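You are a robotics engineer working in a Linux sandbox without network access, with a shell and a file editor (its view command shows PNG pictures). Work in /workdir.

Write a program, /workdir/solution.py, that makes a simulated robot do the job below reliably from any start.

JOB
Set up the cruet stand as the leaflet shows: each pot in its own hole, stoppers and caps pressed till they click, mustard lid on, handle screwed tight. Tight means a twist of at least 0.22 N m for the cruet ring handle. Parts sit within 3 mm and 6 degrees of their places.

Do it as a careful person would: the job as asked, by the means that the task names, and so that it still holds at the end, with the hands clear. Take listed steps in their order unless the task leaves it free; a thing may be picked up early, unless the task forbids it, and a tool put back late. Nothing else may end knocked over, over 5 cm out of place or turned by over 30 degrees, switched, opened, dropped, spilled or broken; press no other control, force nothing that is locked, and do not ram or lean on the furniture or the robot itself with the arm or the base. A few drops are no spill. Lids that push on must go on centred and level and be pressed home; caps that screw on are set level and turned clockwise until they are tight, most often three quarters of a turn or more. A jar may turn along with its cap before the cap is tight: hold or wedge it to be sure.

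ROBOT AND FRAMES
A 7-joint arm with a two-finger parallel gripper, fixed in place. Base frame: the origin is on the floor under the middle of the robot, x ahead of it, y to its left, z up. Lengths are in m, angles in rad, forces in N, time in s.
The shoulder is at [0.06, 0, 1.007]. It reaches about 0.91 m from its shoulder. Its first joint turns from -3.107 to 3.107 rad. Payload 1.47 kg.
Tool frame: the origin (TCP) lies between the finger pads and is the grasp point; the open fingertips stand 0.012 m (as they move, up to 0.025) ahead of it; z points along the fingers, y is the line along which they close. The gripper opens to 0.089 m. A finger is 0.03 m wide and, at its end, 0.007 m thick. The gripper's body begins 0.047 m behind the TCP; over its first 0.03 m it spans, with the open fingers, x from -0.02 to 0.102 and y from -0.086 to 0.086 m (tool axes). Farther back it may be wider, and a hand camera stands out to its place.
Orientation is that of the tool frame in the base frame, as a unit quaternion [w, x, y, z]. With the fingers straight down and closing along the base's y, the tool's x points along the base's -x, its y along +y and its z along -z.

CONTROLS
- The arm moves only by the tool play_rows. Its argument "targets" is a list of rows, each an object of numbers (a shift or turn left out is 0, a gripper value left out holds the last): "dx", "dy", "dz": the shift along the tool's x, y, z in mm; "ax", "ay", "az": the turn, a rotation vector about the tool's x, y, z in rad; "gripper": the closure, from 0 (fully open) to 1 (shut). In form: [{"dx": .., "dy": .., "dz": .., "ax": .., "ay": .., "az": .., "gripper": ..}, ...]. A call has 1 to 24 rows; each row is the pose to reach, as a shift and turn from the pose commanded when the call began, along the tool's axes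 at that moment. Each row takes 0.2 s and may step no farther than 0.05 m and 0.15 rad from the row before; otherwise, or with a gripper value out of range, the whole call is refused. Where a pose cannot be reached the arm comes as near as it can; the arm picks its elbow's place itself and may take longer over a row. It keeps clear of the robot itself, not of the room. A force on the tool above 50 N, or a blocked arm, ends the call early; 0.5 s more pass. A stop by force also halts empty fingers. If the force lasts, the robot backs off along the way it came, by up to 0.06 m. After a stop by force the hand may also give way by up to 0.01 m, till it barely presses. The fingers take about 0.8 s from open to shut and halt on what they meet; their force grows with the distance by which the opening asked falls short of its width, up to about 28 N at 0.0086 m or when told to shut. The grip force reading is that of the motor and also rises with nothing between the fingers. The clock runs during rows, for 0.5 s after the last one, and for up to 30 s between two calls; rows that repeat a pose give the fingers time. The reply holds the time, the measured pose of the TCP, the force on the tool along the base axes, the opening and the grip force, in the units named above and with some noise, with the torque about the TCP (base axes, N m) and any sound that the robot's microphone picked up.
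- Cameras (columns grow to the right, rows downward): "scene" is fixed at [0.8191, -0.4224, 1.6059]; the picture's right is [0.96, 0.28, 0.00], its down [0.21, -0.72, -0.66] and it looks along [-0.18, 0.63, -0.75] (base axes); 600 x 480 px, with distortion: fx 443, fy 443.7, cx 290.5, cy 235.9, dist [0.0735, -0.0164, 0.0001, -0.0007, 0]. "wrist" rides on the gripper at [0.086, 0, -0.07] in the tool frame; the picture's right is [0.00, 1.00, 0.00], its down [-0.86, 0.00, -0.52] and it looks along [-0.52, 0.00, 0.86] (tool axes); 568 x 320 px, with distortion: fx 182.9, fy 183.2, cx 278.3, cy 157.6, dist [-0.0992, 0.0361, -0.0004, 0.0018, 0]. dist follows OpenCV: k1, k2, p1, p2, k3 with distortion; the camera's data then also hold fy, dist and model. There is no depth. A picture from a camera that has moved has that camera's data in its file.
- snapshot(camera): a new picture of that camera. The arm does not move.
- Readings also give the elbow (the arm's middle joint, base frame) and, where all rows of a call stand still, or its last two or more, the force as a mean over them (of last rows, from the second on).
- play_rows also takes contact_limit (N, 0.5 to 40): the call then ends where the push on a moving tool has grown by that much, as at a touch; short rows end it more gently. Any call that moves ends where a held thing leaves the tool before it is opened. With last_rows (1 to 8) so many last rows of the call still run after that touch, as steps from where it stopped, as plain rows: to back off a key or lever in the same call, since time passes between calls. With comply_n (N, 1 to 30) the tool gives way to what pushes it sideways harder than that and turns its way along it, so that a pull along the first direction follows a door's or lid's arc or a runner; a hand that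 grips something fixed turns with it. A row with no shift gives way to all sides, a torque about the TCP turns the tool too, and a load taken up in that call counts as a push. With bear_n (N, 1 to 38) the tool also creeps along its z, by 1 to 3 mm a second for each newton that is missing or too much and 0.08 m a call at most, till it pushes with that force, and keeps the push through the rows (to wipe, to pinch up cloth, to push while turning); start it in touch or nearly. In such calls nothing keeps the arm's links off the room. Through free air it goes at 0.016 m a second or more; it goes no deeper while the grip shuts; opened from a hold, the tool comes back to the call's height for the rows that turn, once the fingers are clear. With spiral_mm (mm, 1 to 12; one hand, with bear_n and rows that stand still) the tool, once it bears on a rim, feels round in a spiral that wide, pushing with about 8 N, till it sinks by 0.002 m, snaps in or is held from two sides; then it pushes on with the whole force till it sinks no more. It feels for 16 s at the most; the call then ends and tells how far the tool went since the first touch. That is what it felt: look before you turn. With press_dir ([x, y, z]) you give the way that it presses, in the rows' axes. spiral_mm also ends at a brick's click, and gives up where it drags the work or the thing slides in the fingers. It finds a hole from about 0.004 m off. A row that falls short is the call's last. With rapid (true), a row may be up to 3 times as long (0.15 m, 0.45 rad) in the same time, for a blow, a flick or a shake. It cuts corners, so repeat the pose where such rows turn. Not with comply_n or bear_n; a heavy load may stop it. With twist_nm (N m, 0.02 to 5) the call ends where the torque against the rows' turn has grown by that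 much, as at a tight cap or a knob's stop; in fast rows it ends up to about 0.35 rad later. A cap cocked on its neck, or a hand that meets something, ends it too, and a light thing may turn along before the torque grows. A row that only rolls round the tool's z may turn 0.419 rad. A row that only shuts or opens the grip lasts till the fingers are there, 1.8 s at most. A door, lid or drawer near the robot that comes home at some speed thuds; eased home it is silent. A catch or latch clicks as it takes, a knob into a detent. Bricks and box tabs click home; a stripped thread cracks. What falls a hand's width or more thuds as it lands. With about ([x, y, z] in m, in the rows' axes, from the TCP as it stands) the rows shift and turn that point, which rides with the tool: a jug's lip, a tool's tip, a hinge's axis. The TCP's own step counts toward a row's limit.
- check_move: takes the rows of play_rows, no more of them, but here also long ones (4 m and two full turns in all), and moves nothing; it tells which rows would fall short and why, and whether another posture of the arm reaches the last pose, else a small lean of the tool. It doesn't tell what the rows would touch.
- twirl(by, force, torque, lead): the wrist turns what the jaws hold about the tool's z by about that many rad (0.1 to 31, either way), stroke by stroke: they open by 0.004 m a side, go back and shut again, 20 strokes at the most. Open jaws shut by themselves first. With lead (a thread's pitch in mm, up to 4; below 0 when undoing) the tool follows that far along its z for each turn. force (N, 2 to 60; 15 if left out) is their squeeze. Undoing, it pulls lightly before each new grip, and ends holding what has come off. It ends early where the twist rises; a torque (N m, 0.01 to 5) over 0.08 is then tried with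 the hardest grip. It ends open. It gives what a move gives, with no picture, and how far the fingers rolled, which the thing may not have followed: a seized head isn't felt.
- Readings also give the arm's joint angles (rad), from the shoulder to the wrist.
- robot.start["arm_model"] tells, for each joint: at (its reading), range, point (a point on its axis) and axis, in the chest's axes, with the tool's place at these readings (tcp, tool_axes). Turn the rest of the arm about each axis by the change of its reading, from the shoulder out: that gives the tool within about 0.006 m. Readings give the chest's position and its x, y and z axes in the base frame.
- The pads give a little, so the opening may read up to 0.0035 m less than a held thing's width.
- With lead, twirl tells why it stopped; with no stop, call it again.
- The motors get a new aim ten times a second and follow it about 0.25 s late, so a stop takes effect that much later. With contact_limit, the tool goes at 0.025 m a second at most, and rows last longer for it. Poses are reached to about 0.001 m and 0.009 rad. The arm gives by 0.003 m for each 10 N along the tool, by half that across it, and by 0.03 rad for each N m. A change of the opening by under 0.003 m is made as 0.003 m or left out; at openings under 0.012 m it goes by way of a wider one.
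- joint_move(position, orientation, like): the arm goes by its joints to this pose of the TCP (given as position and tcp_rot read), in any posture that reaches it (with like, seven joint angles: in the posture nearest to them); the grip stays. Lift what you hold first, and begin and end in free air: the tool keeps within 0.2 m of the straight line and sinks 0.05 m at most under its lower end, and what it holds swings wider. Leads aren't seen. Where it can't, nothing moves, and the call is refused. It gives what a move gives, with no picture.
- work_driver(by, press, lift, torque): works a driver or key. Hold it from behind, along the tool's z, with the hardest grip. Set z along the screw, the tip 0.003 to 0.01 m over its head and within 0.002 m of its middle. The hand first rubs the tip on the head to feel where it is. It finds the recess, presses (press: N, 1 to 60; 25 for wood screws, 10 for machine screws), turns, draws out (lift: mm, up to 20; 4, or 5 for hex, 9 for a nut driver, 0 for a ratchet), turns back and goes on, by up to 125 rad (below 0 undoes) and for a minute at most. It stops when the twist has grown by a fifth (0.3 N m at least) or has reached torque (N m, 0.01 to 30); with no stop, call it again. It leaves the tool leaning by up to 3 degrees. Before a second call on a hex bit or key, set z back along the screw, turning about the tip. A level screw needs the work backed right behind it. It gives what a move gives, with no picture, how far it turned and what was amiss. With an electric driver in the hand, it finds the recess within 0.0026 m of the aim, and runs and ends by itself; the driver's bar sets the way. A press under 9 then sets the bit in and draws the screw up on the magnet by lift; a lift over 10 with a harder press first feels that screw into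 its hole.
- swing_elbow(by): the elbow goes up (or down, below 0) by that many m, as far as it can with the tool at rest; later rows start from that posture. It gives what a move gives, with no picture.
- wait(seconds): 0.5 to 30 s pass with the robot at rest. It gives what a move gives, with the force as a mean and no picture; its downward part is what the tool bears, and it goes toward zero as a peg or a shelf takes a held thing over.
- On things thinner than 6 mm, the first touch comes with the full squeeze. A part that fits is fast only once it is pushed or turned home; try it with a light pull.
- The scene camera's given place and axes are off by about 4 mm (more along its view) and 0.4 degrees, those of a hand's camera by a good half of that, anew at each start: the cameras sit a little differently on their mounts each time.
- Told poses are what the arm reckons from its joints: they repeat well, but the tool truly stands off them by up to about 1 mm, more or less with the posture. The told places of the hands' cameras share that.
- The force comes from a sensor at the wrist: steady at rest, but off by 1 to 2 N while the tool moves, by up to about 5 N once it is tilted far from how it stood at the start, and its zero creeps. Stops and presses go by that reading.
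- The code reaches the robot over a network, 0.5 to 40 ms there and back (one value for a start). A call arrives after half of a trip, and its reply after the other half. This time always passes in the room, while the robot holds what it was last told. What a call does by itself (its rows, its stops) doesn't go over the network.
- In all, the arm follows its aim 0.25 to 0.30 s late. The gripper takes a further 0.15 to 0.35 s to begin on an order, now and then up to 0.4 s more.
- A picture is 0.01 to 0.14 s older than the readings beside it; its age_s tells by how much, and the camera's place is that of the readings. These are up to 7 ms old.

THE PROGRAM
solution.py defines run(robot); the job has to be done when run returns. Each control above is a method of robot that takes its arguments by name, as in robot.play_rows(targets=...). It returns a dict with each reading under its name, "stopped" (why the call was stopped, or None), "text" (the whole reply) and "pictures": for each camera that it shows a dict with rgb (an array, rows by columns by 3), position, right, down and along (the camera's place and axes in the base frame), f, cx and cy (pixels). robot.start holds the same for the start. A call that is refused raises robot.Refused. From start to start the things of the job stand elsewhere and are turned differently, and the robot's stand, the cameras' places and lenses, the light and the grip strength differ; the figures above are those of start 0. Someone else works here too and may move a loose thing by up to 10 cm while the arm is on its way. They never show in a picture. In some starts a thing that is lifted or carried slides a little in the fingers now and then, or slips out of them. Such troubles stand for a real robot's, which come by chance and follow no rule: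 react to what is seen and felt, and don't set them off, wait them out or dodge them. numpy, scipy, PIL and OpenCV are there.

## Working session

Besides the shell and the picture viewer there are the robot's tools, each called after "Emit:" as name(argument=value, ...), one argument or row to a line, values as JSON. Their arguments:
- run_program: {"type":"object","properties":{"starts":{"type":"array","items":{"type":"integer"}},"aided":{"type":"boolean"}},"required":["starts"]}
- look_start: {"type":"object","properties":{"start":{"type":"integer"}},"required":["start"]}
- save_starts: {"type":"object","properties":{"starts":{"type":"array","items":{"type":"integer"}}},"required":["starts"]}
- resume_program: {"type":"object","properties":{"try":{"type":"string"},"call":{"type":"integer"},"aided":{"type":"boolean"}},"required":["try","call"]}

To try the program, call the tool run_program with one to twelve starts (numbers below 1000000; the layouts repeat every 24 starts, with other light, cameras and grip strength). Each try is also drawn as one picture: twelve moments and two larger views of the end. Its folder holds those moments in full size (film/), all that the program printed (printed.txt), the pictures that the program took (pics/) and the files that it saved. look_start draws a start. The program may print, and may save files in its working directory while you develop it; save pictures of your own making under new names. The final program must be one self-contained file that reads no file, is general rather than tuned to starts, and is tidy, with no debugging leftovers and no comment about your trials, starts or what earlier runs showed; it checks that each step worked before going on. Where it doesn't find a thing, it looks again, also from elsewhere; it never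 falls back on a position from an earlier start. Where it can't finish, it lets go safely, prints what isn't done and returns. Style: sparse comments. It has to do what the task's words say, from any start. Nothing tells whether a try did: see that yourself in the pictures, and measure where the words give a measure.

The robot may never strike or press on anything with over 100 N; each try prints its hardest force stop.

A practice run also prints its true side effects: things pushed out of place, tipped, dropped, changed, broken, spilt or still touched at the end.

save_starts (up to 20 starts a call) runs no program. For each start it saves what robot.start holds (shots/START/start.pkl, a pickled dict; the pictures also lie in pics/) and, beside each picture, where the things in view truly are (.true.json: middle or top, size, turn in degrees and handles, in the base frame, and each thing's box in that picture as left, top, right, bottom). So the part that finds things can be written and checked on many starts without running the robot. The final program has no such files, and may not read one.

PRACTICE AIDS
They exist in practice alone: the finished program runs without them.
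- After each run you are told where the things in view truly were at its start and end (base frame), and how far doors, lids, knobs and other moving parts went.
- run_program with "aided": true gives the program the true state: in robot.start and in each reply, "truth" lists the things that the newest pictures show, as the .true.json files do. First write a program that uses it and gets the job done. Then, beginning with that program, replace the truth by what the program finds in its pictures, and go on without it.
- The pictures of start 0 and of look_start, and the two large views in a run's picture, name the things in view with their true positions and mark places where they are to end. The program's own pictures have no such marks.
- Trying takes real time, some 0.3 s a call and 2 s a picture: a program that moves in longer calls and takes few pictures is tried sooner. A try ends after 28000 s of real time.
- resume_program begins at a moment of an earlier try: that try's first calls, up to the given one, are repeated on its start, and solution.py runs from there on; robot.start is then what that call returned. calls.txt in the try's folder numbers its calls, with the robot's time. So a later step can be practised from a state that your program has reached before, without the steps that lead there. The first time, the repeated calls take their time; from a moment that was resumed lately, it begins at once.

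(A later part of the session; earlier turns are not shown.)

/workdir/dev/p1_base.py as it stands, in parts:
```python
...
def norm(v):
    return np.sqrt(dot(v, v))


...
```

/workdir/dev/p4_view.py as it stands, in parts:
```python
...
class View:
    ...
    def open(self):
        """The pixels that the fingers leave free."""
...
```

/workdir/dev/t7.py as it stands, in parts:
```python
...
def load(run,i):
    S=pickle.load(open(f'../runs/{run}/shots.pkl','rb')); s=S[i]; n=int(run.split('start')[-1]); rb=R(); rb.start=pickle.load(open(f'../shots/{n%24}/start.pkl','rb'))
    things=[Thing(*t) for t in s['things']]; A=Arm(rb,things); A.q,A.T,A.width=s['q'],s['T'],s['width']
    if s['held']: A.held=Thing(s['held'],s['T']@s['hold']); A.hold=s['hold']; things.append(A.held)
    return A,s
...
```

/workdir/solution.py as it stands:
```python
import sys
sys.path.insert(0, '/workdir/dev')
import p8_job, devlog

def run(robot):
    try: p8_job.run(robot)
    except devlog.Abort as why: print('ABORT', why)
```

View /workdir/runs/037_start425/film.png

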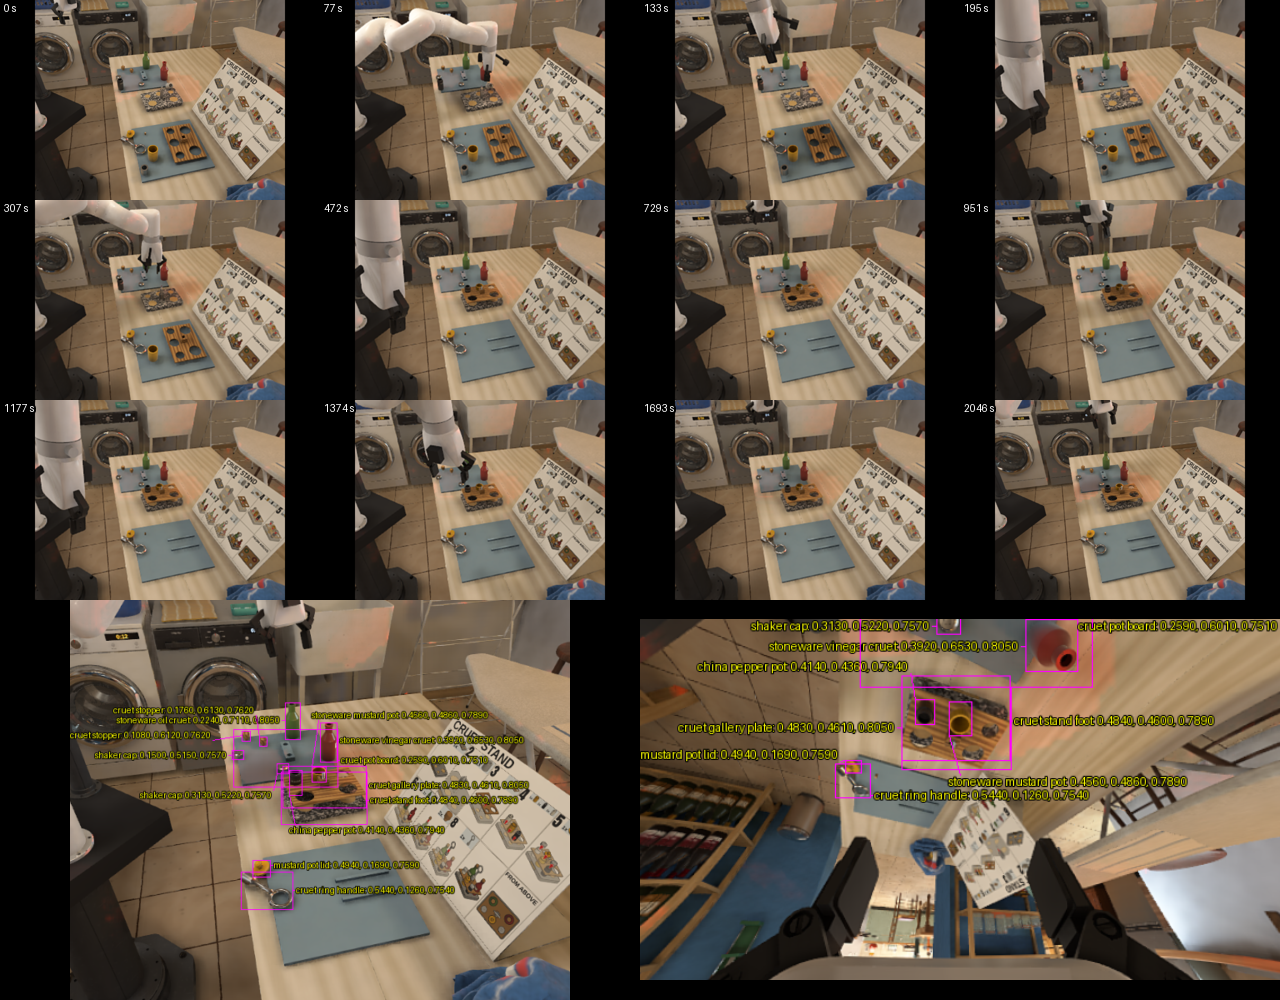

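```bash
cd /workdir; awk '$1>28 && $1<62 {printf "%s:%s:%s ",$1,$2,substr($4,1,1)}' runs/037_start425/calls.txt; echo; python3 - <<'E'
import glob,json,cv2,numpy as np
F=sorted(glob.glob('runs/037_start425/pics/*wrist.png'))
T=[]
for f in F[14:22]:
    j=json.load(open(f[:-3]+'json')); print(f[-13:],np.round(j['position'],3),np.round(j['along'],2))
    im=cv2.imread(f); cv2.putText(im,f[-13:],(2,14),0,.5,(0,255,255),1); T.append(im)
cv2.imwrite('/tmp/m.png',np.vstack([np.hstack(T[i:i+2]) for i in range(0,8,2)]))
E
```

```text
29:71.8:s 30:75.7:j 31:76.7:j 32:76.8:s 33:78.8:p 34:80.5:j 35:81.3:j 36:81.4:s 37:82.4:p 38:84.4:p 39:85.2:p 40:86.0:p 41:86.7:p 42:88.6:p 43:90.2:p 44:90.2:s 45:92.1:j 46:93.3:p 47:95.9:p 48:97.8:p 49:99.4:j 50:99.4:s 51:103.0:j 52:103.0:s 53:106.4:j 54:106.4:s 55:108.3:j 56:108.3:s 57:110.0:j 58:110.0:s 59:112.3:j 60:112.3:s 61:117.7:j 
040_wrist.png [0.538 0.607 0.908] [-0.48 -0.2  -0.86]
044_wrist.png [0.536 0.496 0.882] [-0.5   0.56 -0.66]
054_wrist.png [0.542 0.505 0.875] [-0.48  0.56 -0.68]
061_wrist.png [0.529 0.434 1.014] [-0.29  0.72 -0.62]
064_wrist.png [0.358 0.694 1.008] [-0.   -0.52 -0.85]
066_wrist.png [0.351 0.526 1.03 ] [ 0.48  0.2  -0.86]
068_wrist.png [-0.022  0.527  1.205] [ 0.36  0.01 -0.93]
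071_wrist.png [0.255 0.498 1.205] [ 0.32 -0.17 -0.93]
```

View /tmp/m.png

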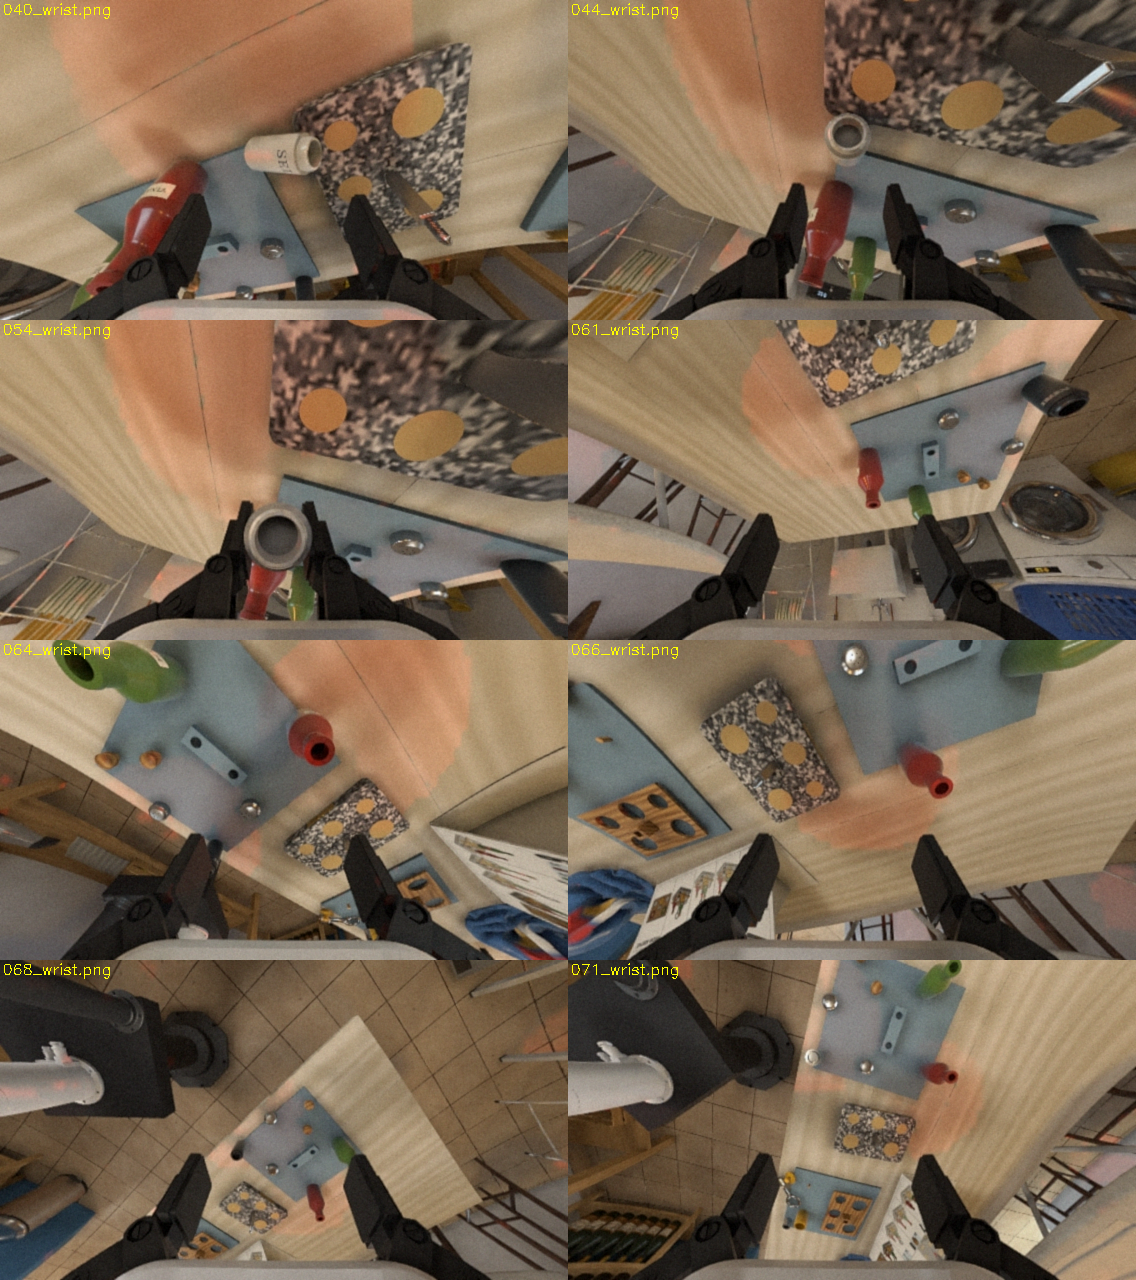

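```bash
cd /workdir; python3 - <<'E'
import numpy as np
# foot x y yaw | oil vinegar salt pepper mustard lid handle (mm), as reported at the end of run 037
D={418:(628,330,-44, 608,392, 690,311, 556,351, 650,258, 601,302, 600,302, 628,330),
419:(486,383,-47, 471,446, 548,360, 416,408, 504,309, 459,357, 459,357, 486,383),
420:(605,348,-44, 585,410, 668,328, 533,368, 627,275, 577,320, 577,320, 605,348),
421:(494,249,-53, 483,313, 553,221, 425,279, 505,175, 462,225, 463,226, 494,249),
422:(589,274,-51, 575,337, 649,248, 519,302, 603,200, 559,248, 559,248, 589,274),
423:(480,400,-63, 481,465, 533,361, 418,443, 477,324, 445,382, 445,382, 480,400),
424:(452,345,-43, 430,405, 515,328, 379,362, 477,273, 427,316, 427,316, 452,345),
426:(497,395,-49, 482,458, 559,371, 427,421, 513,321, 467,369, 467,369, 497,395),
427:(597,312,-48, 581,376, 657,288, 527,339, 612,239, 568,288, 568,288, 597,312),
428:(561,344,-42, 539,405, 624,326, 488,362, 585,272, 534,315, 534,315, 561,344),
429:(403,311,36, 339,300, 431,369, 372,243, 477,322, 426,280, 426,280, 403,311)}
S=np.array([(-58,30),(58,30),(-66,-36),(66,-36),(0,-38.7),(0,-38.7),(0,0)])
for k,v in D.items():
    a=np.radians(v[2]); R=np.array([[np.cos(a),np.sin(a)],[-np.sin(a),np.cos(a)]])
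    print(k,np.linalg.norm((np.reshape(v[3:],(-1,2))-v[:2])@R.T-S,axis=1).round(1))
E
cmp solution.py runs/037_start429/solution.py && echo "solution.py is the tested file"; sed "/^WEIGHTS = '''/,\$d" solution.py | grep -n "#" | grep -v "# ------" | cut -c1-150
```

```text
418 [0.9 0.6 1.2 0.5 0.2 1.1 0. ]
419 [2.6 1.2 1.9 1.4 1.4 1.4 0. ]
420 [0.9 1.4 0.5 1.3 1.1 1.1 0. ]
421 [0.4 0.3 1.2 0.4 1.3 0.3 0. ]
422 [1.3 0.3 0.8 0.4 1.6 1.6 0. ]
423 [0.7 0.9 0.5 1.2 0.7 0.7 0. ]
424 [1.5 0.6 1.7 1.4 1.6 1.6 0. ]
426 [0.6 1.3 0.5 0.6 1.  1.  0. ]
427 [1.  1.5 2.2 2.4 1.9 1.9 0. ]
428 [1.  1.5 0.6 1.4 1.1 1.1 0. ]
429 [1.3 1.3 1.2 1.4 0.4 0.4 0. ]
solution.py is the tested file
21:BODY = 0.26  # the room that the robot itself needs round the origin
169:# Where each pot goes, in mm on the foot (y toward the cruets), and the radii of its pad and hole.
209:    marks: tuple = ()  # mouths, pads and fixtures as discs: x, y, z, radius (mm), and the way they face
336:        self.low[3], self.high[3] = 0.62, 2.75  # short of a straight and of a folded elbow
396:        self.held = self.hold = self.taken = None  # the part in the fingers, its pose there, and that pose when taken
558:ROWS = 288  # below this row the wrist camera sees only the palm
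680:FREE = np.array([0.03, 0.03, 0.03, 1.0, 1.0, 1.0])  # how far a pose may stray: x, y, z and the three turns
974:# Stations of a sweep over the table: bearing from the shoulder, reach, the camera's heading against the bearing, tilt.
977:FIELD = (np.array([0.42, 0.25]), 0.7)  # middle and half width of the square in which things are looked for
986:        self.doubted = np.zeros(3)  # where a thing last seemed to be missing
1223:            self.things.remove(thing)  # it is looked for again when its turn comes
1233:            if norm(thing.middle - self.doubted) < 3 * MM:  # closer looks have since found it there again
1260:# Where a part may be gripped: half its width there, the heights from and to (mm), and the turns about its axis.
1269:# The tilts at which a part can be let go on the table, besides upright.
1278:    holds: np.ndarray  # the part's pose in the tool frame
1539:    seat: tuple  # in mm on the host
1540:    entry: float  # how far above the seat the part may first touch
1541:    press: float = 0.0  # how far above the seat it may stay till it is pressed or screwed down
1543:    looks: int = 2  # how many of the looks on the way down show the stand well
1544:    tight: bool = False  # it would go no farther
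1545:    fast: bool = False  # it has clicked in, or run down its thread
1565:MISHAPS = (Trouble, ValueError, IndexError, cv2.error)  # the others come of pictures that show too little to fit
1566:PUSH = {'lid': 15, 'cap': 30, 'stopper': 30}  # N, with the part still in the fingers
1567:TIGHT = 0.42  # N m, well above what is asked and well below what the thread bears
1568:FARTHEST = 0.678  # from the shoulder, where the hand can still stand upright over the ring
1584:        self.origin = None  # where the held part was taken from
1669:            if step.fast and norm(off) < 0.015:  # what was heard and felt is surer than what is seen
1688:        elif part.kind == 'stopper' and tilt < 40 * DEG:  # its head hardly shows a lean, and the neck allows none
1811:        if host.kind in TURNED and len(views) == 1:  # from lower down the held part hides it
1898:        handle.T = frame(rot(UP * yaw), self.seat(step)[:3, 3] + UP * step.press / 2)  # the stud holds it upright
```

View /workdir/runs/037_start423/film.png

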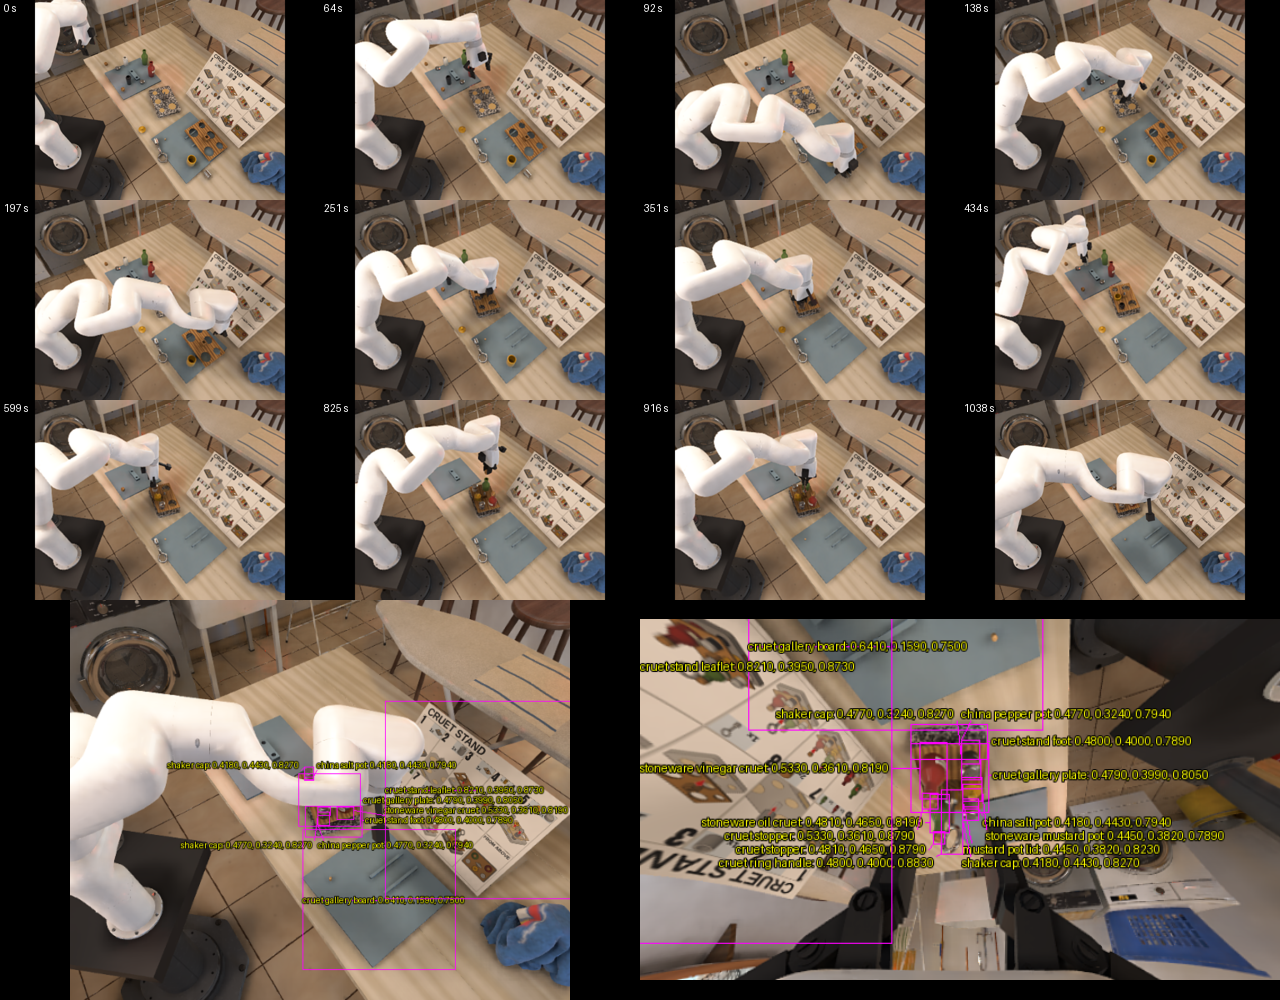

